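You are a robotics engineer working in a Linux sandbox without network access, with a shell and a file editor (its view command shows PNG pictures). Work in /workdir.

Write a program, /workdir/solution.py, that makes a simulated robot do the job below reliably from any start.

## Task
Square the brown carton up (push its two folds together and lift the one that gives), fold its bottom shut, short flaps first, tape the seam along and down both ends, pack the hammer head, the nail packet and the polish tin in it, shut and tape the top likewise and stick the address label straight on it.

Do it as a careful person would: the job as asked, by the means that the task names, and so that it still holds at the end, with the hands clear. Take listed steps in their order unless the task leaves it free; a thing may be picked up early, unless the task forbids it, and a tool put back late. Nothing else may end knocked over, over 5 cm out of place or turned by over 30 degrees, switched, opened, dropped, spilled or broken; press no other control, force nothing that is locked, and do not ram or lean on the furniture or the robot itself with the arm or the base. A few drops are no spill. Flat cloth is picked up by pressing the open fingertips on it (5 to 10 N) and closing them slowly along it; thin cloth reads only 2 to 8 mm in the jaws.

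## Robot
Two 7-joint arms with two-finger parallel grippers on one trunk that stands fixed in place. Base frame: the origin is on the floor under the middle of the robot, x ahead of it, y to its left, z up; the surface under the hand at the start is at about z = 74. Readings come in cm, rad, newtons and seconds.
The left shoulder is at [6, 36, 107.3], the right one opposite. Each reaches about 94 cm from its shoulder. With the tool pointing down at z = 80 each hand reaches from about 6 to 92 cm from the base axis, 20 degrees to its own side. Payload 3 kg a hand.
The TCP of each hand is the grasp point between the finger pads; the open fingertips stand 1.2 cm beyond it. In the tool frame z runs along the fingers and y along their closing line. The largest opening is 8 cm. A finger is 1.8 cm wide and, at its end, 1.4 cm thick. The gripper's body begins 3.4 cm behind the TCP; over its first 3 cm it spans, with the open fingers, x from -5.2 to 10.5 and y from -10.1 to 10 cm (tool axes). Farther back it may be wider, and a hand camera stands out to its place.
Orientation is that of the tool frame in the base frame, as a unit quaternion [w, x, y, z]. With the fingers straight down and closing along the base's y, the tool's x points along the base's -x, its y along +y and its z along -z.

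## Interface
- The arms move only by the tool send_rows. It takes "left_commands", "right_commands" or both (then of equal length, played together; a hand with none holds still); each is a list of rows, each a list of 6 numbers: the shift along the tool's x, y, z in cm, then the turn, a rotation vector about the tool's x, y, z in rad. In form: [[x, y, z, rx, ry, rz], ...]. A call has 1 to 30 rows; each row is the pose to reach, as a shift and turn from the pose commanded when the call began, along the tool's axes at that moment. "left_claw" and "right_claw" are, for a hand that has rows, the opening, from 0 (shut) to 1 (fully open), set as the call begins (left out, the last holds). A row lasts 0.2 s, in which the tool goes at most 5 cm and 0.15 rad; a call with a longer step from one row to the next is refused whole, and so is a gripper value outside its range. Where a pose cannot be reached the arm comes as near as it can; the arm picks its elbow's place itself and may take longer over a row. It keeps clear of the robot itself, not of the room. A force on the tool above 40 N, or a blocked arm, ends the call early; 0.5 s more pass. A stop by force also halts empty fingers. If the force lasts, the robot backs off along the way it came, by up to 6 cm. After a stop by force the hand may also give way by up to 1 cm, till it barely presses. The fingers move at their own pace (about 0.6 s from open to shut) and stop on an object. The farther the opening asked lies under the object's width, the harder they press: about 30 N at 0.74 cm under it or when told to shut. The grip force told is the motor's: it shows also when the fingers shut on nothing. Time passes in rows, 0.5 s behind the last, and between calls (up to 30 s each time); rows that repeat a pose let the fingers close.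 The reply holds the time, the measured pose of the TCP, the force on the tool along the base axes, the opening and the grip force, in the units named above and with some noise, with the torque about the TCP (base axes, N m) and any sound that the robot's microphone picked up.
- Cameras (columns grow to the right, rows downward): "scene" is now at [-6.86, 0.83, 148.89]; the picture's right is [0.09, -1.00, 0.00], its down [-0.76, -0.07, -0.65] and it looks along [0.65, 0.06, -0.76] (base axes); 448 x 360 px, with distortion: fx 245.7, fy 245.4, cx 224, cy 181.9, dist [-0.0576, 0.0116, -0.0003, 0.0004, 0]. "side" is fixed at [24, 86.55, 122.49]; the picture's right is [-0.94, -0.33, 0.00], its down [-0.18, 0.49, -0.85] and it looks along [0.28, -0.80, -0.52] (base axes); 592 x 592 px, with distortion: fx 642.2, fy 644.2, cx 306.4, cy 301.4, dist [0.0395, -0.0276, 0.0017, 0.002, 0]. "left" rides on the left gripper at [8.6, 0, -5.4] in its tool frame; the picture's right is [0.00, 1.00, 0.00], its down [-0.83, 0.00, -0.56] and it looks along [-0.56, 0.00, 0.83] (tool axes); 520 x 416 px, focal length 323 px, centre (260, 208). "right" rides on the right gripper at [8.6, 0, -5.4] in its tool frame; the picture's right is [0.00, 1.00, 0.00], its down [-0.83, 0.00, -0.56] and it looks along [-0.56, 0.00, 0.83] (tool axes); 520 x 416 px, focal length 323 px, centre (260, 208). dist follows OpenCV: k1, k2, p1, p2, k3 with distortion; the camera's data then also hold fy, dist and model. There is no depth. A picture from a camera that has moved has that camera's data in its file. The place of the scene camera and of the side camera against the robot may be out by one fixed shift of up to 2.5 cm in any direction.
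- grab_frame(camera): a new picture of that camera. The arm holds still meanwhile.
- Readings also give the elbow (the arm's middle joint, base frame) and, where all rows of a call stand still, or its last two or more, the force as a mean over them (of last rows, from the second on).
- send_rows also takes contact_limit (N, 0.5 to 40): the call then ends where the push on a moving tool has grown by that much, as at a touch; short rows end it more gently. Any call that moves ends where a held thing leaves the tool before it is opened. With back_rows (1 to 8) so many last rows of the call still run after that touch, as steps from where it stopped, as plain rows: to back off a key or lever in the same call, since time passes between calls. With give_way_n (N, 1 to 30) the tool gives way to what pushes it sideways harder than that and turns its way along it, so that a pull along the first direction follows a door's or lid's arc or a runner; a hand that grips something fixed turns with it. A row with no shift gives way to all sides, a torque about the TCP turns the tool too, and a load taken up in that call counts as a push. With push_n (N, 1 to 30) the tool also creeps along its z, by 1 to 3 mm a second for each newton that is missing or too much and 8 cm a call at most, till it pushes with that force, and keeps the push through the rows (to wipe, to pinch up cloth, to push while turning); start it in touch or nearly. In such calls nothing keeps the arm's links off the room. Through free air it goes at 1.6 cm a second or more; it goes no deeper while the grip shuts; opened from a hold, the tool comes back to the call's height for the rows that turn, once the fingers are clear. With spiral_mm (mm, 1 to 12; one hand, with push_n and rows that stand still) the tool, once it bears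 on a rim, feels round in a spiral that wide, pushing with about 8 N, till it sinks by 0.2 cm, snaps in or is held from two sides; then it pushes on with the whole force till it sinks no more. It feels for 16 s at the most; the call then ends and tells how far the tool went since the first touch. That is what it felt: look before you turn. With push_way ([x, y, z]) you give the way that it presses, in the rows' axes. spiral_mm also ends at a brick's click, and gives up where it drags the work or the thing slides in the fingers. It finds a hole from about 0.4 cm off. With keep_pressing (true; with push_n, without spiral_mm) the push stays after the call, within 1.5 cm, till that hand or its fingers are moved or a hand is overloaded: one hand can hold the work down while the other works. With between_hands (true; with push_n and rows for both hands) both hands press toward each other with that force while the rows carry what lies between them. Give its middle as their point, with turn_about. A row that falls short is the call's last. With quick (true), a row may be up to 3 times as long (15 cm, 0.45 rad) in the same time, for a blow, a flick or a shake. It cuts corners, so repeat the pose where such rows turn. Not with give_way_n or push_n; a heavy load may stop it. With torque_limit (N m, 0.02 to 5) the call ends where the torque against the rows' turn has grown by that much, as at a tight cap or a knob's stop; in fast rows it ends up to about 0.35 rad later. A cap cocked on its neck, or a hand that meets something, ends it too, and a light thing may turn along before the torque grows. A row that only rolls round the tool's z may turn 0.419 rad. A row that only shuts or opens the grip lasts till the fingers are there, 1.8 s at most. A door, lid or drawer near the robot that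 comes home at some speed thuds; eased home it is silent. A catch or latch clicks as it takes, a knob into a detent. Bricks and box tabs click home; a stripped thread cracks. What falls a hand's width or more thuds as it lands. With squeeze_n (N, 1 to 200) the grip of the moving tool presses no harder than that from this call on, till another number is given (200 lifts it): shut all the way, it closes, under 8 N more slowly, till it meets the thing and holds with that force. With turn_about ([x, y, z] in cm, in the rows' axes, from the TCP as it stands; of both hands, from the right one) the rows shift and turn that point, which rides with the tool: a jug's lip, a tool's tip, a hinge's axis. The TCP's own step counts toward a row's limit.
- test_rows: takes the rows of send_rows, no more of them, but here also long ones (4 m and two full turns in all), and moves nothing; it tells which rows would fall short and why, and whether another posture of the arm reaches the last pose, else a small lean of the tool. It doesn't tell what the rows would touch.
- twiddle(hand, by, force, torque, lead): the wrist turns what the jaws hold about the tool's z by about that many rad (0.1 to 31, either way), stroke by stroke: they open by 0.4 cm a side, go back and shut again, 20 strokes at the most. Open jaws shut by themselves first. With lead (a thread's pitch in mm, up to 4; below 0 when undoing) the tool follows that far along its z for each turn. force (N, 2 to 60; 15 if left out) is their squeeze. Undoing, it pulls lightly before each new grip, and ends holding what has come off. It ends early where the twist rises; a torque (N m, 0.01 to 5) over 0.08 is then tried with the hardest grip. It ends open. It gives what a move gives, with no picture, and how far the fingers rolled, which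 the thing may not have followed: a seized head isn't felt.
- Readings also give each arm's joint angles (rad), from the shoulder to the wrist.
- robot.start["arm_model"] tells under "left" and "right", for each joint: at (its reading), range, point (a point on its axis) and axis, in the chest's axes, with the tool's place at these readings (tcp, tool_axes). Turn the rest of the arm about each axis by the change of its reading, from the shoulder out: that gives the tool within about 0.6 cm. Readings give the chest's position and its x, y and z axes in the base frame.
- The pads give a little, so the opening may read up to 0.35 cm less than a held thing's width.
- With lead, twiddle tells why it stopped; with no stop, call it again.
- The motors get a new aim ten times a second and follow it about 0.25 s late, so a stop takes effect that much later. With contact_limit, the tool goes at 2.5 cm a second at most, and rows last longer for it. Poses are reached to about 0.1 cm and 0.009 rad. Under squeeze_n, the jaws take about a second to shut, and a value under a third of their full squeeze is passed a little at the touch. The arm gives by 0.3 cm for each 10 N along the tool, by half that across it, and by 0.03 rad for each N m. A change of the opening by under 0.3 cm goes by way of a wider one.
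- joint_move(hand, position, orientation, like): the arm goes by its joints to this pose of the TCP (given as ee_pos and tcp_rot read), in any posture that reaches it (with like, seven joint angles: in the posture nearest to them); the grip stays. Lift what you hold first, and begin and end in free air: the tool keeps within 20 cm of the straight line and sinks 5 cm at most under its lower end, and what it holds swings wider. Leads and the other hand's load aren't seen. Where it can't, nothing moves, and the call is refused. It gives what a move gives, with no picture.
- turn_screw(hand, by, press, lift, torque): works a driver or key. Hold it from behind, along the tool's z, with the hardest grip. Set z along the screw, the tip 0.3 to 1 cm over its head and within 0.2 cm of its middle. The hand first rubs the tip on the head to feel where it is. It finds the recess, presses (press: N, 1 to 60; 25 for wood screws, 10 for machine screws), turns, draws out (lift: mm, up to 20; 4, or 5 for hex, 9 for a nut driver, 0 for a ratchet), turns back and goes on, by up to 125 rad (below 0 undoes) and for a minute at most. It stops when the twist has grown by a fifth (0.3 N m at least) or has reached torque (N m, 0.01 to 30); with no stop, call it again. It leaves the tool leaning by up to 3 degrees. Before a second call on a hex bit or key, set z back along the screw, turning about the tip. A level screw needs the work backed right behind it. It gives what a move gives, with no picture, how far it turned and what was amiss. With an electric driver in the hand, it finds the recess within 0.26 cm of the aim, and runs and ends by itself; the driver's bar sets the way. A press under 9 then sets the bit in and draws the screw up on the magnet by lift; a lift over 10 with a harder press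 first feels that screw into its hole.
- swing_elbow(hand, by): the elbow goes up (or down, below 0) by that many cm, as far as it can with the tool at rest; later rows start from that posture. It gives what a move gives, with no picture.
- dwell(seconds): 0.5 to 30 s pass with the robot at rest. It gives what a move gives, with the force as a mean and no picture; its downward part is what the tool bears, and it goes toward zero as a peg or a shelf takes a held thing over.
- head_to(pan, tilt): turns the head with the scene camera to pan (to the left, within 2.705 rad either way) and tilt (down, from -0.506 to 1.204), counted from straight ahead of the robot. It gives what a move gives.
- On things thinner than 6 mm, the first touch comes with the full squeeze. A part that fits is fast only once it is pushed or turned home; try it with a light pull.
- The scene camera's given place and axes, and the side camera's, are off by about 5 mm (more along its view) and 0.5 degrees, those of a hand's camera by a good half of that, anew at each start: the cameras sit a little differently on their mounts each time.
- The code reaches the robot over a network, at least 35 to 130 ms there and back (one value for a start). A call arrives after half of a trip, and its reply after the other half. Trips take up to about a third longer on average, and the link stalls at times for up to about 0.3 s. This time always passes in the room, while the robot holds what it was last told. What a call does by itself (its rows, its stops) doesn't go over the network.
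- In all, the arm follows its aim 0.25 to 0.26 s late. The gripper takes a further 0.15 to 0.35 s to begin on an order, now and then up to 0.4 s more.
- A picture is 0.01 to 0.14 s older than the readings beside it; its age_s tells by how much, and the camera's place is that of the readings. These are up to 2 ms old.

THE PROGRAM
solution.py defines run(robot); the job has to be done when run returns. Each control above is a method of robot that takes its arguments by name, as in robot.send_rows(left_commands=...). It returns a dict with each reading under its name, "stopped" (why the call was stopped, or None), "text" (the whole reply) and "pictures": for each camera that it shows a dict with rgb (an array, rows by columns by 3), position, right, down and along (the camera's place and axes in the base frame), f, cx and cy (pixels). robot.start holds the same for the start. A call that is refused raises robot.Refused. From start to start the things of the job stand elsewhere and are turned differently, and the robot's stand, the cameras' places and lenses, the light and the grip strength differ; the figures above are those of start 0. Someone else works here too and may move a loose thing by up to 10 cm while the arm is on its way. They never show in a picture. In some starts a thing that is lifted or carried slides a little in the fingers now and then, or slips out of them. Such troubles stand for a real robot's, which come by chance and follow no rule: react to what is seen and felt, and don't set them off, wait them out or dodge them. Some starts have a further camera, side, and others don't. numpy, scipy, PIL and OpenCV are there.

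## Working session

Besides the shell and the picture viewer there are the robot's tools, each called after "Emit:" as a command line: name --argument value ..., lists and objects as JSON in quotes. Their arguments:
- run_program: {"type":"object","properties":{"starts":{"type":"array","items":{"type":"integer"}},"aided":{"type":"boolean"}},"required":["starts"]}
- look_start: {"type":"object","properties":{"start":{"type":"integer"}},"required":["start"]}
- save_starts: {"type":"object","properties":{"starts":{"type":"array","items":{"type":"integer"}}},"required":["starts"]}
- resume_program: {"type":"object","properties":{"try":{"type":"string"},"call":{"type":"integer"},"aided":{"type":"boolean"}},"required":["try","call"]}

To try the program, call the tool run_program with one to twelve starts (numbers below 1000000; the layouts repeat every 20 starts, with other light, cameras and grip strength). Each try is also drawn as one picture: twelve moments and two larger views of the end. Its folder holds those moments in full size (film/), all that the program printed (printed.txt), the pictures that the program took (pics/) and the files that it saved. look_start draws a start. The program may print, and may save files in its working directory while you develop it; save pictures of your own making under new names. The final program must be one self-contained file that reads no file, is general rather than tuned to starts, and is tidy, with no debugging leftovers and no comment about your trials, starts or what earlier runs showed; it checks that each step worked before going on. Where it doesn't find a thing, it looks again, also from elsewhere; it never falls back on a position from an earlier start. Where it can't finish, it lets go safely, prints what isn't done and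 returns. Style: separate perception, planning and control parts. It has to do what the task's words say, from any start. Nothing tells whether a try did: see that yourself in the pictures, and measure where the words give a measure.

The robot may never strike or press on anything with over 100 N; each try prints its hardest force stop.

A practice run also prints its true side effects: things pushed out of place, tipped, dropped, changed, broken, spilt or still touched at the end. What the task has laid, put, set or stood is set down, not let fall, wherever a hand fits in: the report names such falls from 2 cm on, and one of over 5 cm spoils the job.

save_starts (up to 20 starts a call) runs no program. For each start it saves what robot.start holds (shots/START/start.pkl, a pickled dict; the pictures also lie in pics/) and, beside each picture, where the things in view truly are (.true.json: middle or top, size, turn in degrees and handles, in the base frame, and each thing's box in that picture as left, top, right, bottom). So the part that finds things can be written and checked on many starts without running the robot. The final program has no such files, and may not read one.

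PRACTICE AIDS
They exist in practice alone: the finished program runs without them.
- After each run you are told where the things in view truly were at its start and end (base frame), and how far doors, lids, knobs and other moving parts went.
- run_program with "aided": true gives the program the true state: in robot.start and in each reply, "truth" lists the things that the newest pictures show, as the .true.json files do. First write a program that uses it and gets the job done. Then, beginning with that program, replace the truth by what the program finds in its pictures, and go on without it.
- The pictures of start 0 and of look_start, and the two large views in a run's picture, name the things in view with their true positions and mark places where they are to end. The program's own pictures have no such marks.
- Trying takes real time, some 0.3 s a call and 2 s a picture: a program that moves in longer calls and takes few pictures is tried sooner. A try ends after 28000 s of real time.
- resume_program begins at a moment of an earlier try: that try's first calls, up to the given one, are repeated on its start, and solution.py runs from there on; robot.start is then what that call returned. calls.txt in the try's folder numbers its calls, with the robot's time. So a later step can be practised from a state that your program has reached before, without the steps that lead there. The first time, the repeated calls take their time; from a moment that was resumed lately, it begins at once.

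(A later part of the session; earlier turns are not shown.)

Emit:
run_program --starts '[20,21,22,24,26,27,28,29]' --aided true

```text
start 20: the program ran to its end; ended at 1224 s after 409 calls; force stops 0; side effects: none; picture: runs/054_start20/film.png
truly, at the start (base frame, cm): brown carton middle [51.0, 19.0, 74.2], turned -90.0 degrees; hammer head middle [41.1, 45.2, 75.5], turned -103.0 degrees; brown carton inside top [47.0, 19.0, 81.3], turned -90.0 degrees; nail packet middle [50.7, 35.5, 75.4], turned -49.0 degrees; polish tin middle [45.3, -30.5, 75.6], turned -61.0 degrees; address label middle [61.3, 43.0, 81.5], turned -90.0 degrees; brown carton back wall middle [51.0, 5.0, 75.1], turned to 178.0 degrees (shut 90.0, open 0.0); brown carton back bottom flap middle [42.9, 5.0, 75.1], turned to 0.0 degrees (shut 90.0, open 0.0); brown carton right bottom flap middle [43.3, 2.0, 74.4], turned to -0.0 degrees (shut 90.0, open 0.0); brown carton back top flap middle [59.1, 5.0, 75.1], turned to 0.0 degrees (shut 90.0, open 0.0); brown carton left bottom flap middle [43.2, 22.0, 74.8], turned to 0.0 degrees (shut 90.0, open 0.0); label feeder middle [65.1, 43.0, 77.7], turned -90.0 degrees; brown carton left wall middle [51.0, 22.0, 74.8], turned to 2.0 degrees (shut 90.0, open 0.0); red tape gun middle [57.4, -16.6, 76.9], turned 10.0 degrees; brown carton front bottom flap middle [42.9, 19.0, 74.2], turned to 0.0 degrees (shut 90.0, open 0.0); brown carton front top flap middle [59.1, 19.0, 74.2], turned to 0.0 degrees (shut 90.0, open 0.0)
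truly, at the end (base frame, cm): brown carton middle [54.3, 5.5, 78.7], turned -174.0 degrees; hammer head middle [56.3, 15.4, 76.2], turned -172.0 degrees; brown carton inside top [53.5, 12.7, 74.8], turned -174.0 degrees; nail packet middle [56.7, 11.3, 76.1], turned 7.0 degrees; polish tin middle [49.4, 11.4, 76.3], turned -149.0 degrees; address label middle [53.0, 16.3, 83.5], turned -84.0 degrees; brown carton back top flap middle [52.5, 16.2, 83.3], turned to 90.3 degrees (shut 90.0, open 0.0); brown carton front top flap middle [53.9, 9.1, 83.3], turned to 90.2 degrees (shut 90.0, open 0.0); brown carton left top flap middle [59.8, 13.2, 82.9], turned to 89.9 degrees (shut 90.0, open 0.0); brown carton right top flap middle [46.6, 12.0, 82.9], turned to 89.9 degrees (shut 90.0, open 0.0); brown carton back wall middle [52.1, 19.7, 78.7], turned to 92.6 degrees (shut 90.0, open 0.0); brown carton left wall middle [63.3, 13.8, 78.7], turned to 87.4 degrees (shut 90.0, open 0.0); red tape gun middle [57.2, -17.0, 76.9], turned 10.0 degrees; brown carton right wall middle [43.0, 11.5, 78.7], turned to 87.4 degrees (shut 90.0, open 0.0); brown carton back bottom flap middle [52.5, 16.2, 74.2], turned to 90.0 degrees (shut 90.0, open 0.0); brown carton front bottom flap middle [53.9, 9.1, 74.2], turned to 90.0 degrees (shut 90.0, open 0.0)
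truly, parts that move: brown carton back wall turns from 90 (shut) to 0 (open) degrees: 178 at the start, 45 to 178 on the way, 92.6 at the end; brown carton back bottom flap turns from 90 (shut) to 0 (open) degrees: 0 at the start, 0 to 90.5 on the way, 90 at the end; brown carton right bottom flap turns from 90 (shut) to 0 (open) degrees: -0 at the start, -0 to 159.2 on the way, 89.7 at the end; brown carton back top flap turns from 90 (shut) to 0 (open) degrees: 0 at the start, -158.7 to 90.3 on the way, 90.3 at the end; brown carton left bottom flap turns from 90 (shut) to 0 (open) degrees: 0 at the start, 0 to 157.7 on the way, 89.6 at the end; brown carton left wall turns from 90 (shut) to 0 (open) degrees: 2 at the start, 2 to 135 on the way, 87.4 at the end; brown carton front bottom flap turns from 90 (shut) to 0 (open) degrees: 0 at the start, 0 to 90.5 on the way, 90 at the end; brown carton front top flap turns from 90 (shut) to 0 (open) degrees: 0 at the start, -156.8 to 90.6 on the way, 90.2 at the end
call 126 Trying to run the tape gun over the seam: the tape gun does not stay in one place.
call 137 Trying to run the tape gun over the seam: the tape gun does not stay in one place.
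tape 1.0 [np.float64(4.5), np.float64(4.5)]
call 323 Trying to run the tape gun over the seam: the tape gun does not stay in one place.
tape 1.0 [np.float64(4.5), np.float64(4.5)]
label [0.1 3.8 9.5] -0.3613237388795483
done 409

start 21: the program ran to its end; ended at 1023 s after 338 calls; force stops 0; side effects: none; picture: runs/054_start21/film.png
truly, at the start (base frame, cm): brown carton middle [53.3, 20.2, 74.2], turned -109.0 degrees; hammer head middle [37.8, 51.4, 75.5], turned 45.0 degrees; brown carton inside top [49.6, 21.5, 81.3], turned -109.0 degrees; nail packet middle [39.7, 41.4, 75.4], turned 92.0 degrees; polish tin middle [43.8, -34.0, 75.6], turned -21.0 degrees; address label middle [56.3, 43.0, 81.5], turned -90.0 degrees; brown carton back top flap middle [56.5, 4.4, 75.1], turned to 0.0 degrees (shut 90.0, open 0.0); red tape gun middle [52.4, -16.6, 76.9], turned 10.0 degrees; leaflet middle [80.9, 12.0, 87.3], turned -90.0 degrees; brown carton back wall middle [48.8, 7.0, 75.1], turned to 178.0 degrees (shut 90.0, open 0.0); label feeder middle [60.1, 43.0, 77.7], turned -90.0 degrees; brown carton front top flap middle [61.0, 17.6, 74.2], turned to 0.0 degrees (shut 90.0, open 0.0); brown carton left top flap middle [61.6, 20.6, 74.8], turned to 0.0 degrees (shut 90.0, open 0.0); brown carton right bottom flap middle [40.5, 6.7, 74.4], turned to -0.0 degrees (shut 90.0, open 0.0); brown carton back bottom flap middle [41.1, 9.7, 75.1], turned to 0.0 degrees (shut 90.0, open 0.0); brown carton left wall middle [54.3, 23.1, 74.8], turned to 2.0 degrees (shut 90.0, open 0.0)
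truly, at the end (base frame, cm): brown carton middle [50.0, 6.9, 78.7], turned -175.0 degrees; hammer head middle [51.3, 16.5, 76.1], turned 7.0 degrees; brown carton inside top [49.4, 14.0, 74.8], turned -175.0 degrees; nail packet middle [52.6, 12.7, 76.1], turned -175.0 degrees; polish tin middle [44.8, 12.8, 76.3], turned 159.0 degrees; address label middle [48.7, 17.6, 83.5], turned -85.0 degrees; brown carton back top flap middle [48.5, 17.6, 83.3], turned to 90.3 degrees (shut 90.0, open 0.0); brown carton front top flap middle [49.7, 10.4, 83.3], turned to 90.2 degrees (shut 90.0, open 0.0); brown carton right top flap middle [42.5, 13.6, 82.9], turned to 89.9 degrees (shut 90.0, open 0.0); brown carton left top flap middle [55.7, 14.4, 82.9], turned to 89.9 degrees (shut 90.0, open 0.0); brown carton back wall middle [48.2, 21.1, 78.7], turned to 92.7 degrees (shut 90.0, open 0.0); brown carton left wall middle [59.3, 14.9, 78.7], turned to 87.3 degrees (shut 90.0, open 0.0); brown carton right wall middle [39.0, 13.1, 78.7], turned to 87.3 degrees (shut 90.0, open 0.0); red tape gun middle [52.3, -16.7, 76.9], turned 10.0 degrees; brown carton back bottom flap middle [48.5, 17.6, 74.2], turned to 90.0 degrees (shut 90.0, open 0.0); brown carton front bottom flap middle [49.7, 10.4, 74.2], turned to 90.0 degrees (shut 90.0, open 0.0)
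truly, parts that move: brown carton back top flap turns from 90 (shut) to 0 (open) degrees: 0 at the start, -158.1 to 90.3 on the way, 90.3 at the end; brown carton back wall turns from 90 (shut) to 0 (open) degrees: 178 at the start, 45 to 178 on the way, 92.7 at the end; brown carton front top flap turns from 90 (shut) to 0 (open) degrees: 0 at the start, -155.5 to 90.6 on the way, 90.2 at the end; brown carton left top flap turns from 90 (shut) to 0 (open) degrees: 0 at the start, 0 to 136.4 on the way, 89.9 at the end; brown carton right bottom flap turns from 90 (shut) to 0 (open) degrees: -0 at the start, -0 to 159.2 on the way, 89.7 at the end; brown carton back bottom flap turns from 90 (shut) to 0 (open) degrees: 0 at the start, -0.3 to 90.5 on the way, 90 at the end; brown carton left wall turns from 90 (shut) to 0 (open) degrees: 2 at the start, 2 to 135 on the way, 87.3 at the end; brown carton left bottom flap turns from 90 (shut) to 0 (open) degrees: 0 at the start, 0 to 157.4 on the way, 89.6 at the end
tape 1.0 [np.float64(3.5), np.float64(4.5)]
tape 1.0 [np.float64(4.5), np.float64(4.5)]
label [-0.1  3.7  9.5] 0.13733594118036763
done 338

start 22: the program ran to its end; ended at 999 s after 320 calls; force stops 0; side effects: none; picture: runs/054_start22/film.png
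truly, at the start (base frame, cm): brown carton middle [51.8, 13.1, 74.2], turned -85.0 degrees; hammer head middle [43.3, 37.7, 75.5], turned -65.0 degrees; brown carton inside top [47.8, 12.7, 81.3], turned -85.0 degrees; nail packet middle [52.8, 40.8, 75.4], turned -106.0 degrees; polish tin middle [55.4, -39.0, 75.6], turned 10.0 degrees; address label middle [62.0, 38.4, 81.5], turned -93.0 degrees; red tape gun middle [62.4, -21.6, 76.9], turned 10.0 degrees; brown carton right top flap middle [60.9, -3.3, 74.4], turned to -0.0 degrees (shut 90.0, open 0.0); brown carton back top flap middle [61.0, -0.2, 75.1], turned to 0.0 degrees (shut 90.0, open 0.0); brown carton back wall middle [52.9, -0.9, 75.1], turned to 178.0 degrees (shut 90.0, open 0.0); brown carton back bottom flap middle [44.8, -1.5, 75.1], turned to 0.0 degrees (shut 90.0, open 0.0); label feeder middle [65.8, 38.2, 77.7], turned -93.0 degrees; brown carton front top flap middle [59.9, 13.7, 74.2], turned to 0.0 degrees (shut 90.0, open 0.0); brown carton left top flap middle [59.2, 16.7, 74.8], turned to 0.0 degrees (shut 90.0, open 0.0); brown carton left wall middle [51.5, 16.1, 74.8], turned to 2.0 degrees (shut 90.0, open 0.0); brown carton front bottom flap middle [43.7, 12.4, 74.2], turned to 0.0 degrees (shut 90.0, open 0.0)
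truly, at the end (base frame, cm): brown carton middle [54.5, 1.5, 78.7], turned 180.0 degrees; hammer head middle [56.3, 11.2, 76.1], turned 0.0 degrees; brown carton inside top [54.5, 8.7, 74.8], turned 180.0 degrees; nail packet middle [57.8, 7.1, 76.1], turned 180.0 degrees; polish tin middle [49.5, 8.1, 76.3], turned -169.0 degrees; address label middle [54.3, 12.4, 83.5], turned -91.0 degrees; brown carton back top flap middle [54.0, 12.3, 83.3], turned to 90.3 degrees (shut 90.0, open 0.0); brown carton front top flap middle [54.5, 5.1, 83.3], turned to 90.2 degrees (shut 90.0, open 0.0); brown carton left top flap middle [60.9, 8.5, 82.9], turned to 89.9 degrees (shut 90.0, open 0.0); brown carton right top flap middle [47.6, 8.9, 82.9], turned to 89.9 degrees (shut 90.0, open 0.0); brown carton back wall middle [54.0, 15.9, 78.7], turned to 92.5 degrees (shut 90.0, open 0.0); brown carton left wall middle [64.4, 8.7, 78.7], turned to 87.5 degrees (shut 90.0, open 0.0); brown carton right wall middle [44.1, 8.8, 78.7], turned to 87.5 degrees (shut 90.0, open 0.0); red tape gun middle [62.4, -21.7, 76.9], turned 10.0 degrees; brown carton back bottom flap middle [54.0, 12.3, 74.2], turned to 90.0 degrees (shut 90.0, open 0.0); brown carton front bottom flap middle [54.5, 5.1, 74.2], turned to 90.0 degrees (shut 90.0, open 0.0)
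truly, parts that move: brown carton right top flap turns from 90 (shut) to 0 (open) degrees: -0 at the start, -0 to 133.5 on the way, 89.9 at the end; brown carton back top flap turns from 90 (shut) to 0 (open) degrees: 0 at the start, -158.7 to 90.3 on the way, 90.3 at the end; brown carton back wall turns from 90 (shut) to 0 (open) degrees: 178 at the start, 45 to 178 on the way, 92.5 at the end; brown carton back bottom flap turns from 90 (shut) to 0 (open) degrees: 0 at the start, 0 to 90.5 on the way, 90 at the end; brown carton front top flap turns from 90 (shut) to 0 (open) degrees: 0 at the start, -156.7 to 90.6 on the way, 90.2 at the end; brown carton left top flap turns from 90 (shut) to 0 (open) degrees: 0 at the start, 0 to 136.5 on the way, 89.9 at the end; brown carton left wall turns from 90 (shut) to 0 (open) degrees: 2 at the start, 2 to 135 on the way, 87.5 at the end; brown carton front bottom flap turns from 90 (shut) to 0 (open) degrees: 0 at the start, 0 to 90.5 on the way, 90 at the end
tape 1.0 [np.float64(4.5), np.float64(4.5)]
tape 1.0 [np.float64(4.5), np.float64(4.5)]
label [0.1 3.7 9.5] -0.7726292415205762
done 320

start 24: the program ran to its end; ended at 1014 s after 326 calls; force stops 0; side effects: none; picture: runs/054_start24/film.png
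truly, at the start (base frame, cm): brown carton middle [41.3, 15.0, 74.2], turned -60.0 degrees; hammer head middle [46.4, 55.5, 75.5], turned 118.0 degrees; brown carton inside top [37.9, 13.0, 81.3], turned -60.0 degrees; nail packet middle [44.0, 38.1, 75.4], turned -124.0 degrees; polish tin middle [59.6, -31.9, 75.6], turned 51.0 degrees; address label middle [57.1, 40.0, 81.5], turned -106.0 degrees; brown carton back bottom flap middle [41.1, -1.2, 75.1], turned to 0.0 degrees (shut 90.0, open 0.0); brown carton back wall middle [48.2, 2.8, 75.1], turned to 178.0 degrees (shut 90.0, open 0.0); red tape gun middle [52.4, -16.6, 76.9], turned 10.0 degrees; brown carton back top flap middle [55.3, 6.8, 75.1], turned to 0.0 degrees (shut 90.0, open 0.0); brown carton front bottom flap middle [34.2, 11.0, 74.2], turned to 0.0 degrees (shut 90.0, open 0.0); brown carton left bottom flap middle [33.1, 13.8, 74.8], turned to 0.0 degrees (shut 90.0, open 0.0); brown carton left wall middle [39.8, 17.6, 74.8], turned to 2.0 degrees (shut 90.0, open 0.0); label feeder middle [60.7, 38.9, 77.7], turned -106.0 degrees; brown carton front top flap middle [48.4, 19.0, 74.2], turned to 0.0 degrees (shut 90.0, open 0.0); brown carton left top flap middle [46.6, 21.4, 74.8], turned to 0.0 degrees (shut 90.0, open 0.0)
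truly, at the end (base frame, cm): brown carton middle [50.1, 3.1, 78.7], turned -178.0 degrees; hammer head middle [52.0, 12.9, 76.2], turned -175.0 degrees; brown carton inside top [49.8, 10.2, 74.8], turned -178.0 degrees; nail packet middle [52.9, 8.6, 76.1], turned -177.0 degrees; polish tin middle [45.7, 9.5, 76.3], turned -161.0 degrees; address label middle [49.3, 13.9, 83.5], turned -88.0 degrees; brown carton back top flap middle [49.0, 13.8, 83.3], turned to 90.3 degrees (shut 90.0, open 0.0); brown carton front top flap middle [49.9, 6.6, 83.3], turned to 90.2 degrees (shut 90.0, open 0.0); brown carton right top flap middle [42.8, 10.1, 82.9], turned to 89.9 degrees (shut 90.0, open 0.0); brown carton left top flap middle [56.1, 10.3, 82.9], turned to 89.9 degrees (shut 90.0, open 0.0); brown carton back wall middle [48.8, 17.4, 78.7], turned to 92.7 degrees (shut 90.0, open 0.0); red tape gun middle [52.6, -16.6, 76.9], turned 10.0 degrees; brown carton left wall middle [59.6, 10.7, 78.7], turned to 87.3 degrees (shut 90.0, open 0.0); brown carton right wall middle [39.3, 9.8, 78.7], turned to 87.3 degrees (shut 90.0, open 0.0); brown carton back bottom flap middle [49.0, 13.8, 74.2], turned to 90.0 degrees (shut 90.0, open 0.0); brown carton front bottom flap middle [49.9, 6.6, 74.2], turned to 90.0 degrees (shut 90.0, open 0.0)
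truly, parts that move: brown carton back bottom flap turns from 90 (shut) to 0 (open) degrees: 0 at the start, -0.3 to 90.5 on the way, 90 at the end; brown carton back wall turns from 90 (shut) to 0 (open) degrees: 178 at the start, 45 to 178 on the way, 92.7 at the end; brown carton back top flap turns from 90 (shut) to 0 (open) degrees: 0 at the start, -157.6 to 90.3 on the way, 90.3 at the end; brown carton front bottom flap turns from 90 (shut) to 0 (open) degrees: 0 at the start, 0 to 90.5 on the way, 90 at the end; brown carton left bottom flap turns from 90 (shut) to 0 (open) degrees: 0 at the start, 0 to 157.8 on the way, 89.6 at the end; brown carton left wall turns from 90 (shut) to 0 (open) degrees: 2 at the start, 2 to 135 on the way, 87.3 at the end; brown carton front top flap turns from 90 (shut) to 0 (open) degrees: 0 at the start, -158.9 to 90.6 on the way, 90.2 at the end; brown carton left top flap turns from 90 (shut) to 0 (open) degrees: 0 at the start, 0 to 136 on the way, 89.9 at the end
tape 1.0 [np.float64(4.5), np.float64(4.5)]
tape 1.0 [np.float64(4.5), np.float64(4.5)]
label [-0.   3.8  9.5] -0.28875244892998353
done 326

start 26: the program ran to its end; ended at 977 s after 301 calls; force stops 0; side effects: order carton back top is still touched; order carton front top is still touched; picture: runs/054_start26/film.png
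truly, at the start (base frame, cm): brown carton middle [36.9, 21.8, 74.2], turned -63.0 degrees; hammer head middle [42.8, 55.1, 75.5], turned 115.0 degrees; brown carton inside top [33.4, 20.0, 81.3], turned -63.0 degrees; nail packet middle [44.6, 40.7, 75.4], turned -75.0 degrees; polish tin middle [34.3, -32.4, 75.6], turned 46.0 degrees; address label middle [53.7, 49.3, 81.5], turned -79.0 degrees; label feeder middle [57.4, 50.0, 77.7], turned -79.0 degrees; brown carton back wall middle [43.3, 9.3, 75.1], turned to 178.0 degrees (shut 90.0, open 0.0); brown carton back bottom flap middle [36.1, 5.6, 75.1], turned to 0.0 degrees (shut 90.0, open 0.0); brown carton back top flap middle [50.5, 13.1, 75.1], turned to 0.0 degrees (shut 90.0, open 0.0); brown carton left top flap middle [42.4, 28.0, 74.8], turned to 0.0 degrees (shut 90.0, open 0.0); red tape gun middle [47.4, -11.6, 76.9], turned 10.0 degrees; brown carton front bottom flap middle [29.7, 18.1, 74.2], turned to 0.0 degrees (shut 90.0, open 0.0); brown carton left wall middle [35.5, 24.5, 74.8], turned to 2.0 degrees (shut 90.0, open 0.0); brown carton left bottom flap middle [28.6, 20.9, 74.8], turned to 0.0 degrees (shut 90.0, open 0.0); brown carton front top flap middle [44.1, 25.5, 74.2], turned to 0.0 degrees (shut 90.0, open 0.0)
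truly, at the end (base frame, cm): brown carton middle [50.5, 7.7, 78.7], turned -165.0 degrees; hammer head middle [50.3, 17.6, 76.2], turned -165.0 degrees; brown carton inside top [48.6, 14.6, 74.8], turned -165.0 degrees; nail packet middle [51.5, 13.7, 76.1], turned -166.0 degrees; polish tin middle [44.7, 13.1, 76.3], turned 91.0 degrees; address label middle [53.7, 49.3, 81.5], turned -79.0 degrees; brown carton right top flap middle [41.9, 12.9, 82.9], turned to 90.0 degrees (shut 90.0, open 0.0); brown carton right wall middle [38.5, 11.9, 78.7], turned to 87.5 degrees (shut 90.0, open 0.0); brown carton back top flap middle [47.1, 17.9, 83.3], turned to 90.3 degrees (shut 90.0, open 0.0); brown carton front top flap middle [49.6, 11.1, 83.3], turned to 90.3 degrees (shut 90.0, open 0.0); brown carton right bottom flap middle [41.9, 12.9, 74.5], turned to 89.7 degrees (shut 90.0, open 0.0); brown carton back wall middle [46.2, 21.4, 78.7], turned to 92.5 degrees (shut 90.0, open 0.0); brown carton back bottom flap middle [47.1, 17.9, 74.2], turned to 90.0 degrees (shut 90.0, open 0.0); brown carton front bottom flap middle [49.6, 11.1, 74.2], turned to 90.0 degrees (shut 90.0, open 0.0); brown carton left top flap middle [54.8, 16.1, 82.9], turned to 90.0 degrees (shut 90.0, open 0.0); brown carton left bottom flap middle [54.8, 16.1, 74.5], turned to 89.7 degrees (shut 90.0, open 0.0)
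truly, parts that move: brown carton back wall turns from 90 (shut) to 0 (open) degrees: 178 at the start, 45.5 to 178 on the way, 92.5 at the end; brown carton back bottom flap turns from 90 (shut) to 0 (open) degrees: 0 at the start, -0.5 to 90.5 on the way, 90 at the end; brown carton back top flap turns from 90 (shut) to 0 (open) degrees: 0 at the start, -156.5 to 90.3 on the way, 90.3 at the end; brown carton left top flap turns from 90 (shut) to 0 (open) degrees: 0 at the start, 0 to 131.7 on the way, 90 at the end; brown carton front bottom flap turns from 90 (shut) to 0 (open) degrees: 0 at the start, 0 to 90.6 on the way, 90 at the end; brown carton left wall turns from 90 (shut) to 0 (open) degrees: 2 at the start, 2 to 134.5 on the way, 87.5 at the end; brown carton left bottom flap turns from 90 (shut) to 0 (open) degrees: 0 at the start, 0 to 161.1 on the way, 89.7 at the end; brown carton front top flap turns from 90 (shut) to 0 (open) degrees: 0 at the start, -156.8 to 90.6 on the way, 90.3 at the end
tape 1.0 [np.float64(4.5), np.float64(4.5)]
call 238 Trying to shut and tape the top: the right hand fell short.
call 281 Trying to run the tape gun over the seam: the tape gun does not stay in one place.
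call 291 Trying to run the tape gun over the seam: the tape gun does not stay in one place.
call 301 run the tape gun over the seam the tape gun does not stay in one place

start 27: the program ran to its end; ended at 324 s after 85 calls; force stops 0; side effects: none; picture: runs/054_start27/film.png
truly, at the start (base frame, cm): brown carton middle [44.4, 1.1, 74.2], turned -115.0 degrees; hammer head middle [45.6, 39.6, 75.5], turned 4.0 degrees; brown carton inside top [40.8, 2.8, 81.3], turned -115.0 degrees; nail packet middle [41.4, 25.5, 75.4], turned -142.0 degrees; polish tin middle [39.0, -41.7, 75.6], turned 47.0 degrees; address label middle [57.1, 26.5, 81.5], turned -110.0 degrees; brown carton back top flap middle [45.8, -15.0, 75.1], turned to 0.0 degrees (shut 90.0, open 0.0); brown carton front top flap middle [51.8, -2.3, 74.2], turned to 0.0 degrees (shut 90.0, open 0.0); brown carton left top flap middle [52.7, 0.6, 74.8], turned to 0.0 degrees (shut 90.0, open 0.0); label feeder middle [60.6, 25.2, 77.7], turned -110.0 degrees; brown carton back wall middle [38.5, -11.6, 75.1], turned to 178.0 degrees (shut 90.0, open 0.0); red tape gun middle [52.4, -26.6, 76.9], turned 10.0 degrees; brown carton left wall middle [45.7, 3.8, 74.8], turned to 2.0 degrees (shut 90.0, open 0.0); brown carton back bottom flap middle [31.1, -8.1, 75.1], turned to 0.0 degrees (shut 90.0, open 0.0); brown carton front bottom flap middle [37.0, 4.6, 74.2], turned to 0.0 degrees (shut 90.0, open 0.0); brown carton left bottom flap middle [38.7, 7.1, 74.8], turned to 0.0 degrees (shut 90.0, open 0.0)
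truly, at the end (base frame, cm): brown carton middle [42.3, 2.6, 85.6], turned 8.0 degrees; hammer head middle [45.6, 39.6, 75.5], turned 4.0 degrees; brown carton inside top [41.4, 9.7, 89.6], turned 8.0 degrees; nail packet middle [36.1, 35.1, 75.4], turned -142.0 degrees; polish tin middle [39.0, -41.7, 75.6], turned 47.0 degrees; address label middle [57.1, 26.5, 81.5], turned -110.0 degrees; brown carton back bottom flap middle [41.1, 16.9, 93.8], turned to 0.0 degrees (shut 90.0, open 0.0); brown carton front bottom flap middle [42.3, 2.6, 93.8], turned to 0.2 degrees (shut 90.0, open 0.0); brown carton back wall middle [41.1, 16.9, 85.6], turned to 92.8 degrees (shut 90.0, open 0.0); brown carton right bottom flap middle [48.3, 10.8, 89.5], turned to 96.0 degrees (shut 90.0, open 0.0); brown carton left bottom flap middle [35.1, 8.7, 89.5], turned to 95.1 degrees (shut 90.0, open 0.0); brown carton right wall middle [51.8, 11.1, 85.6], turned to 87.2 degrees (shut 90.0, open 0.0); brown carton left wall middle [31.6, 8.4, 85.6], turned to 87.2 degrees (shut 90.0, open 0.0); brown carton back top flap middle [41.1, 16.9, 77.5], turned to 0.5 degrees (shut 90.0, open 0.0); brown carton front top flap middle [42.3, 2.6, 77.5], turned to 0.6 degrees (shut 90.0, open 0.0); brown carton right top flap middle [51.8, 11.0, 77.9], turned to 0.0 degrees (shut 90.0, open 0.0)
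truly, parts that move: brown carton back top flap turns from 90 (shut) to 0 (open) degrees: 0 at the start, 0 to 0.6 on the way, 0.5 at the end; brown carton front top flap turns from 90 (shut) to 0 (open) degrees: 0 at the start, 0 to 0.6 on the way, 0.6 at the end; brown carton left top flap turns from 90 (shut) to 0 (open) degrees: 0 at the start, 0 to 0 on the way, 0 at the end; brown carton back wall turns from 90 (shut) to 0 (open) degrees: 178 at the start, 45 to 178 on the way, 92.8 at the end; brown carton left wall turns from 90 (shut) to 0 (open) degrees: 2 at the start, 2 to 135 on the way, 87.2 at the end; brown carton back bottom flap turns from 90 (shut) to 0 (open) degrees: 0 at the start, -0.1 to 0 on the way, 0 at the end; brown carton front bottom flap turns from 90 (shut) to 0 (open) degrees: 0 at the start, 0 to 0.3 on the way, 0.2 at the end; brown carton left bottom flap turns from 90 (shut) to 0 (open) degrees: 0 at the start, 0 to 156.8 on the way, 95.1 at the end
call 72 Trying to turn the seam into reach: the left hand fell short.
call 74 Trying to turn the seam into reach: the left hand fell short.
call 85 Trying to turn the seam into reach: the right hand fell short.

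start 28: the program ran to its end; ended at 777 s after 274 calls; force stops 0; side effects: order carton back bottom is still touched; order gun is still touched; picture: runs/054_start28/film.png
truly, at the start (base frame, cm): hammer head middle [52.2, 46.8, 75.5], turned -155.0 degrees; brown carton inside top [65.3, 13.6, 81.3], turned -178.0 degrees; nail packet middle [47.7, 34.6, 75.4], turned 12.0 degrees; polish tin middle [62.5, -35.2, 75.6], turned -135.0 degrees; address label middle [64.7, 42.7, 81.5], turned -59.0 degrees; label feeder middle [68.0, 44.6, 77.7], turned -59.0 degrees; brown carton right top flap middle [48.8, 1.2, 74.4], turned to -0.0 degrees (shut 90.0, open 0.0); brown carton back top flap middle [51.8, 0.9, 75.1], turned to 0.0 degrees (shut 90.0, open 0.0); brown carton right wall middle [48.5, 8.9, 74.4], turned to 2.0 degrees (shut 90.0, open 0.0); brown carton back bottom flap middle [51.2, 17.2, 75.1], turned to 0.0 degrees (shut 90.0, open 0.0); brown carton back wall middle [51.5, 9.0, 75.1], turned to 178.0 degrees (shut 90.0, open 0.0); brown carton right bottom flap middle [48.2, 16.7, 74.4], turned to -0.0 degrees (shut 90.0, open 0.0); brown carton front bottom flap middle [65.1, 17.7, 74.2], turned to 0.0 degrees (shut 90.0, open 0.0); red tape gun middle [62.4, -16.6, 76.9], turned 10.0 degrees; brown carton left bottom flap middle [68.2, 17.5, 74.8], turned to 0.0 degrees (shut 90.0, open 0.0); brown carton front top flap middle [65.8, 1.5, 74.2], turned to 0.0 degrees (shut 90.0, open 0.0)
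truly, at the end (base frame, cm): brown carton middle [55.3, 5.6, 85.6], turned 6.0 degrees; hammer head middle [51.0, 52.0, 75.5], turned -156.0 degrees; brown carton inside top [54.6, 12.7, 89.6], turned 6.0 degrees; nail packet middle [52.3, 42.4, 75.4], turned 12.0 degrees; polish tin middle [62.5, -35.2, 75.6], turned -135.0 degrees; address label middle [64.7, 42.7, 81.5], turned -59.0 degrees; brown carton back bottom flap middle [54.8, 16.4, 90.2], turned to 90.4 degrees (shut 90.0, open 0.0); brown carton back wall middle [54.5, 19.9, 85.6], turned to 92.7 degrees (shut 90.0, open 0.0); red tape gun middle [40.1, 12.1, 101.0], turned 23.0 degrees; brown carton right bottom flap middle [61.5, 13.6, 89.6], turned to 94.2 degrees (shut 90.0, open 0.0); brown carton left bottom flap middle [48.3, 11.9, 89.4], turned to 96.4 degrees (shut 90.0, open 0.0); brown carton front bottom flap middle [55.0, 9.2, 90.2], turned to 89.9 degrees (shut 90.0, open 0.0); brown carton right wall middle [65.0, 13.8, 85.6], turned to 87.3 degrees (shut 90.0, open 0.0); brown carton left wall middle [44.8, 11.7, 85.6], turned to 87.3 degrees (shut 90.0, open 0.0); brown carton back top flap middle [54.5, 19.9, 77.5], turned to 0.9 degrees (shut 90.0, open 0.0); brown carton right top flap middle [65.0, 13.8, 77.9], turned to 0.0 degrees (shut 90.0, open 0.0)
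truly, parts that move: brown carton right top flap turns from 90 (shut) to 0 (open) degrees: -0 at the start, -0.1 to 0.1 on the way, 0 at the end; brown carton back top flap turns from 90 (shut) to 0 (open) degrees: 0 at the start, 0 to 2 on the way, 0.9 at the end; brown carton right wall turns from 90 (shut) to 0 (open) degrees: 2 at the start, 2 to 135 on the way, 87.3 at the end; brown carton back bottom flap turns from 90 (shut) to 0 (open) degrees: 0 at the start, -0.3 to 90.5 on the way, 90.4 at the end; brown carton back wall turns from 90 (shut) to 0 (open) degrees: 178 at the start, 45 to 178 on the way, 92.7 at the end; brown carton right bottom flap turns from 90 (shut) to 0 (open) degrees: -0 at the start, -0 to 155.7 on the way, 94.2 at the end; brown carton front bottom flap turns from 90 (shut) to 0 (open) degrees: 0 at the start, -0.1 to 90.5 on the way, 89.9 at the end; brown carton left bottom flap turns from 90 (shut) to 0 (open) degrees: 0 at the start, 0 to 159.8 on the way, 96.4 at the end
call 54 Trying to square the carton up: the fold did not give.
call 167 Trying to run the tape gun over the seam: the tape was not cut.
call 223 Trying to run the tape gun over the seam: the tape was not cut.
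call 274 run the tape gun over the seam the tape was not cut

start 29: the program ran to its end; ended at 1176 s after 409 calls; force stops 1, the hardest at 40 N; side effects: none; picture: runs/054_start29/film.png
truly, at the start (base frame, cm): brown carton middle [51.0, 19.0, 74.2], turned -90.0 degrees; hammer head middle [37.1, 41.7, 75.5], turned -105.0 degrees; brown carton inside top [47.0, 19.0, 81.3], turned -90.0 degrees; nail packet middle [50.7, 42.7, 75.4], turned 149.0 degrees; polish tin middle [36.3, -18.7, 75.6], turned 102.0 degrees; address label middle [61.3, 43.0, 81.5], turned -90.0 degrees; brown carton back wall middle [51.0, 5.0, 75.1], turned to 178.0 degrees (shut 90.0, open 0.0); brown carton back bottom flap middle [42.9, 5.0, 75.1], turned to 0.0 degrees (shut 90.0, open 0.0); brown carton back top flap middle [59.1, 5.0, 75.1], turned to 0.0 degrees (shut 90.0, open 0.0); brown carton front bottom flap middle [42.9, 19.0, 74.2], turned to 0.0 degrees (shut 90.0, open 0.0); brown carton left wall middle [51.0, 22.0, 74.8], turned to 2.0 degrees (shut 90.0, open 0.0); brown carton left bottom flap middle [43.3, 22.0, 74.8], turned to 0.0 degrees (shut 90.0, open 0.0); brown carton front top flap middle [59.1, 19.0, 74.2], turned to 0.0 degrees (shut 90.0, open 0.0); brown carton left top flap middle [58.7, 22.0, 74.8], turned to 0.0 degrees (shut 90.0, open 0.0); red tape gun middle [57.4, -16.6, 76.9], turned 10.0 degrees; label feeder middle [65.1, 43.0, 77.7], turned -90.0 degrees
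truly, at the end (base frame, cm): brown carton middle [54.2, 5.9, 78.7], turned -174.0 degrees; hammer head middle [54.7, 15.8, 76.1], turned 6.0 degrees; brown carton inside top [53.5, 13.0, 74.8], turned -174.0 degrees; nail packet middle [55.9, 11.6, 76.1], turned -173.0 degrees; address label middle [52.8, 16.6, 83.5], turned -85.0 degrees; brown carton back top flap middle [52.5, 16.6, 83.3], turned to 90.3 degrees (shut 90.0, open 0.0); brown carton front top flap middle [53.9, 9.4, 83.3], turned to 90.2 degrees (shut 90.0, open 0.0); brown carton right top flap middle [46.6, 12.5, 82.9], turned to 90.0 degrees (shut 90.0, open 0.0); brown carton left top flap middle [59.8, 13.5, 82.9], turned to 90.0 degrees (shut 90.0, open 0.0); brown carton back wall middle [52.2, 20.1, 78.7], turned to 92.7 degrees (shut 90.0, open 0.0); brown carton left wall middle [63.3, 14.0, 78.7], turned to 87.3 degrees (shut 90.0, open 0.0); red tape gun middle [57.2, -16.9, 76.9], turned 9.0 degrees; brown carton right wall middle [43.0, 12.0, 78.7], turned to 87.3 degrees (shut 90.0, open 0.0); brown carton back bottom flap middle [52.5, 16.6, 74.2], turned to 90.0 degrees (shut 90.0, open 0.0); brown carton front bottom flap middle [53.9, 9.4, 74.2], turned to 90.0 degrees (shut 90.0, open 0.0); brown carton left bottom flap middle [59.8, 13.5, 74.5], turned to 89.7 degrees (shut 90.0, open 0.0)
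truly, parts that move: brown carton back wall turns from 90 (shut) to 0 (open) degrees: 178 at the start, 45 to 178 on the way, 92.7 at the end; brown carton back bottom flap turns from 90 (shut) to 0 (open) degrees: 0 at the start, -0.2 to 90.5 on the way, 90 at the end; brown carton back top flap turns from 90 (shut) to 0 (open) degrees: 0 at the start, -159.5 to 90.3 on the way, 90.3 at the end; brown carton front bottom flap turns from 90 (shut) to 0 (open) degrees: 0 at the start, 0 to 90.5 on the way, 90 at the end; brown carton left wall turns from 90 (shut) to 0 (open) degrees: 2 at the start, 2 to 135 on the way, 87.3 at the end; brown carton left bottom flap turns from 90 (shut) to 0 (open) degrees: 0 at the start, 0 to 159 on the way, 89.7 at the end; brown carton front top flap turns from 90 (shut) to 0 (open) degrees: 0 at the start, -156 to 90.6 on the way, 90.2 at the end; brown carton left top flap turns from 90 (shut) to 0 (open) degrees: 0 at the start, 0 to 136.7 on the way, 90 at the end
call 42 Trying to square the carton up: a move was stopped (stopped in row 12 (left hand): the force on the tool passed its limit at 40 N (the readings are from after the stop); the commanded pose is now the measured one).
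call 146 Trying to run the tape gun over the seam: the tape was not cut.
tape 1.0 [np.float64(4.5), np.float64(4.5)]
call 258 Trying to pack the polish tin: the fingers met something beside the polish tin.
tape 1.0 [np.float64(4.5), np.float64(4.5)]
label [0.  3.7 9.5] -0.7283733523955505
done 409
```

```bash
cd /workdir; grep -n "found tape gun" runs/054_start20/log.txt | head -20; grep -n "found tape gun" runs/054_start26/log.txt | head -30; grep -n "found tape gun" runs/054_start21/log.txt; echo; grep -B12 -A3 TROUBLE runs/054_start27/log.txt | grep -v picture | cut -c1-330
```

```text
13:   found tape gun (57.6,-16.7,10.5) [([57.4, -16.6], 10.0, 0)]
154:   found tape gun (64.6,-16.0,151.7) [([57.4, -16.6], 10.0, 0)]
157:   found tape gun (60.0,-11.2,-93.1) [([57.4, -16.6], 10.0, 0)]
161:   found tape gun (57.5,-16.6,11.4) [([57.4, -16.6], 10.0, 0)]
164:   found tape gun (64.7,-16.1,152.0) [([57.4, -16.6], 10.0, 0)]
171:   found tape gun (59.9,-11.1,-92.5) [([57.4, -16.6], 10.0, 0)]
175:   found tape gun (57.5,-16.6,11.3) [([57.4, -16.6], 10.0, 0)]
178:   found tape gun (64.7,-16.1,151.6) [([57.4, -16.6], 10.0, 0)]
181:   found tape gun (58.2,-12.0,-63.7) [([57.4, -16.6], 10.0, 0)]
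190:   found tape gun (57.5,-16.7,10.7) [([57.4, -16.6], 10.0, 0)]
194:   found tape gun (64.7,-16.0,151.4) [([57.4, -16.6], 10.0, 0)]
197:   found tape gun (57.2,-16.7,11.0) [([57.4, -16.6], 10.0, 0)]
200:   found tape gun (57.5,-16.6,10.5) [([57.4, -16.6], 10.0, 0)]
401:   found tape gun (64.6,-16.1,151.5) [([57.4, -16.6], 10.0, 0)]
404:   found tape gun (57.2,-16.8,11.4) [([57.4, -16.6], 10.0, 0)]
407:   found tape gun (64.6,-16.1,151.6) [([57.4, -16.6], 10.0, 0)]
410:   found tape gun (57.2,-16.8,11.2) [([57.4, -16.6], 10.0, 0)]
418:   found tape gun (64.6,-16.1,151.5) [([57.4, -16.6], 10.0, 0)]
421:   found tape gun (57.2,-16.7,11.6) [([57.4, -16.6], 10.0, 0)]
424:   found tape gun (57.6,-16.7,10.6) [([57.4, -16.6], 10.0, 0)]
13:   found tape gun (47.5,-11.7,10.2) [([47.4, -11.6], 10.0, 0)]
155:   found tape gun (47.4,-11.8,10.3) [([47.4, -11.6], 10.0, 0)]
352:   found tape gun (54.7,-11.3,151.1) [([47.4, -11.7], 10.0, 0)]
355:   found tape gun (47.0,-11.8,11.0) [([47.4, -11.7], 10.0, 0)]
358:   found tape gun (54.7,-11.3,151.2) [([47.4, -11.7], 10.0, 0)]
361:   found tape gun (47.1,-11.8,11.1) [([47.4, -11.7], 10.0, 0)]
368:   found tape gun (54.6,-11.3,151.3) [([47.4, -11.7], 10.0, 0)]
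371:   found tape gun (47.0,-11.8,10.9) [([47.4, -11.7], 10.0, 0)]
374:   found tape gun (54.6,-11.3,151.6) [([47.4, -11.7], 10.0, 0)]
377:   found tape gun (47.1,-11.8,10.9) [([47.4, -11.7], 10.0, 0)]
384:   found tape gun (54.6,-11.2,151.5) [([47.4, -11.7], 10.0, 0)]
387:   found tape gun (47.1,-11.8,11.0) [([47.4, -11.7], 10.0, 0)]
390:   found tape gun (54.7,-11.3,150.8) [([47.4, -11.7], 10.0, 0)]
393:   found tape gun (47.1,-11.8,10.9) [([47.4, -11.7], 10.0, 0)]
13:   found tape gun (52.4,-16.6,10.8) [([52.4, -16.6], 10.0, 0)]
113:   found tape gun (52.6,-16.7,10.1) [([52.4, -16.6], 10.0, 0)]
305:   found tape gun (59.6,-16.2,151.0) [([52.3, -16.7], 10.0, 0)]
308:   found tape gun (54.9,-11.2,-96.3) [([52.3, -16.7], 10.0, 0)]
312:   found tape gun (52.3,-16.8,11.0) [([52.3, -16.7], 10.0, 0)]
315:   found tape gun (52.5,-16.8,10.5) [([52.3, -16.7], 10.0, 0)]

   found nail packet (41.5,25.5,37.9) [([41.4, 25.5], -142.0, 0)]
66 s5 send   R[-28.4  0.2  4.7] F[0.1 1.5 0.1] T0.02 w0.01  
67 s5 send p  R[-28.5  0.3  4. ] F[3.7 -2.  9.7] T0.17 w0.01  
      near: hands 10.1 fixed 1.1
68 s5 send p  R[-38.3 -4.6  4. ] F[2.6 2.1 8.3] T0.11 w0.01  
69 s5 send   R[-38.3 -4.8 16.8] F[-0.7 -0.9 0.5] T0.02 w0.01  
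70 s5 send   R[-38.2 -4.8 16.8] F[-0.5 -0.2 0.1] T0.03 w7.92  
   found nail packet (36.1,35.1,38.0) [([36.1, 35.1], -142.0, 0)]
      near: hands 0.2 fixed 16.1
72 s5 send   L[-56.9  4.5 35.2] F[0.1 -0.6 0.9] T0.02 w7.95 R[-38.4 -4.6 27.4] F[0.3 0.1 -0.1] T0.03 w7.92  ['right hand out of reach, approached as far as the arm can: row 3 (row 3: the arm would meet the other arm; short by 1.0 cm and 0.0 rad)']
   carton (43.3,-2.9,-86.6) [ 1. -0. 92.] true (43.1,-2.9,-87.2) bbf=0 btf=0 bw=90 fbf=0 ftf=0 lbf=95 ltf=0 lw=90 rbf=96 rtf=0 rw=90
   TROUBLE the left hand fell short ['spin', 'look_at_carton', 'look_at_carton', 'look_out', 'travel', 'move', 'move']
      near: hands 1.2 fixed 19.7
73 s5 send   L[-56.8  4.1 38.9] F[-0.6 0.1 -0.4] T0.03 w7.95 R[-38.4 -4.6 31.4] F[-0.3 0.9 0.3] T0.04 w7.92  
      near: hands 0.3 fixed 22.7
74 s5 send   L[-56.8  4.1 38.9] F[-0.3 -0.5 -0.3] T0.04 w7.95 R[-38.4 -4.6 31.5] F[1.1 0.1 0.3] T0.03 w7.92  ['right hand out of reach, approached as far as the arm can: row 1 (row 1: the arm would meet the other arm; short by 0.8 cm and 0.0 rad)']
   carton (43.3,-2.9,-86.6) [ 1. -0. 92.] true (43.1,-2.9,-87.2) bbf=0 btf=0 bw=90 fbf=0 ftf=0 lbf=95 ltf=0 lw=90 rbf=96 rtf=0 rw=90
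   TROUBLE the left hand fell short ['recover', 'look_at_carton', 'look_at_carton', 'look_out', 'travel', 'move', 'move']
      near: hands 0.8 fixed 23.8
75 s5 send   L[-56.7  4.  43. ] F[0.1 0.3 -0.3] T0.02 w7.95 R[-38.2 -4.6 34.6] F[-0. -0.5 0.1] T0.05 w7.92  ['right hand out of reach, approached as far as the arm can: row 4 (row 4: the arm is stretched; short by 0.7 cm and 0.0 rad)']
      near: hands 0.2 fixed 22.7
76 s5 send   L[-27.  -0.5 32.9] F[-0.6 0.2 0.3] T0.04 w7.95 R[4.8 11.8 32.1] F[0.3 -0.8 0.6] T0.04 w7.92  
   carton (43.2,-2.8,-86.3) [ 1. -1. 93.] true (43.1,-2.9,-87.2) bbf=0 btf=0 bw=90 fbf=0 ftf=0 lbf=95 ltf=0 lw=90 rbf=96 rtf=0 rw=90
79 s5 send   R[51.2 -2.8 34.3] F[1.1 -0.3 -1.7] T0.03 w7.92  
80 s5 send   L[0.4 6.8 26.5] F[-0.3 -0.1 0.6] T0.04 w3.96  
81 s5 send c  L[0.1 7.2 21.6] F[-0.3 0.2 0.7] T0.01 w3.96  
82 s5 send   L[0.1 7.2 21.6] F[0.2 -0.1 -0.5] T0.05 w0.29  
83 s5 send   L[-19.9 -1.  21.6] F[0.9 0. 2.9] T0.19 w0.29  
84 s5 send   L[-19.8 -1.  21.5] F[0.6 0.6 0.2] T0.03 w3.22  
85 s5 send   L[1.2 15.2 33. ] F[0.9 0.2 -0.3] T0.04 w8.01 R[11.4 -17.8 31.7] F[0.2 -0.2 0.7] T0.01 w7.92  
   carton (42.0,10.0,7.5) [ 1. -1. 93.] true (43.1,-2.9,-87.2) bbf=0 btf=0 bw=90 fbf=0 ftf=0 lbf=95 ltf=0 lw=90 rbf=96 rtf=0 rw=90
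   TROUBLE the right hand fell short ['spin', 'look_at_carton', 'look_at_carton', 'look_out', 'travel', 'move', 'move']
```

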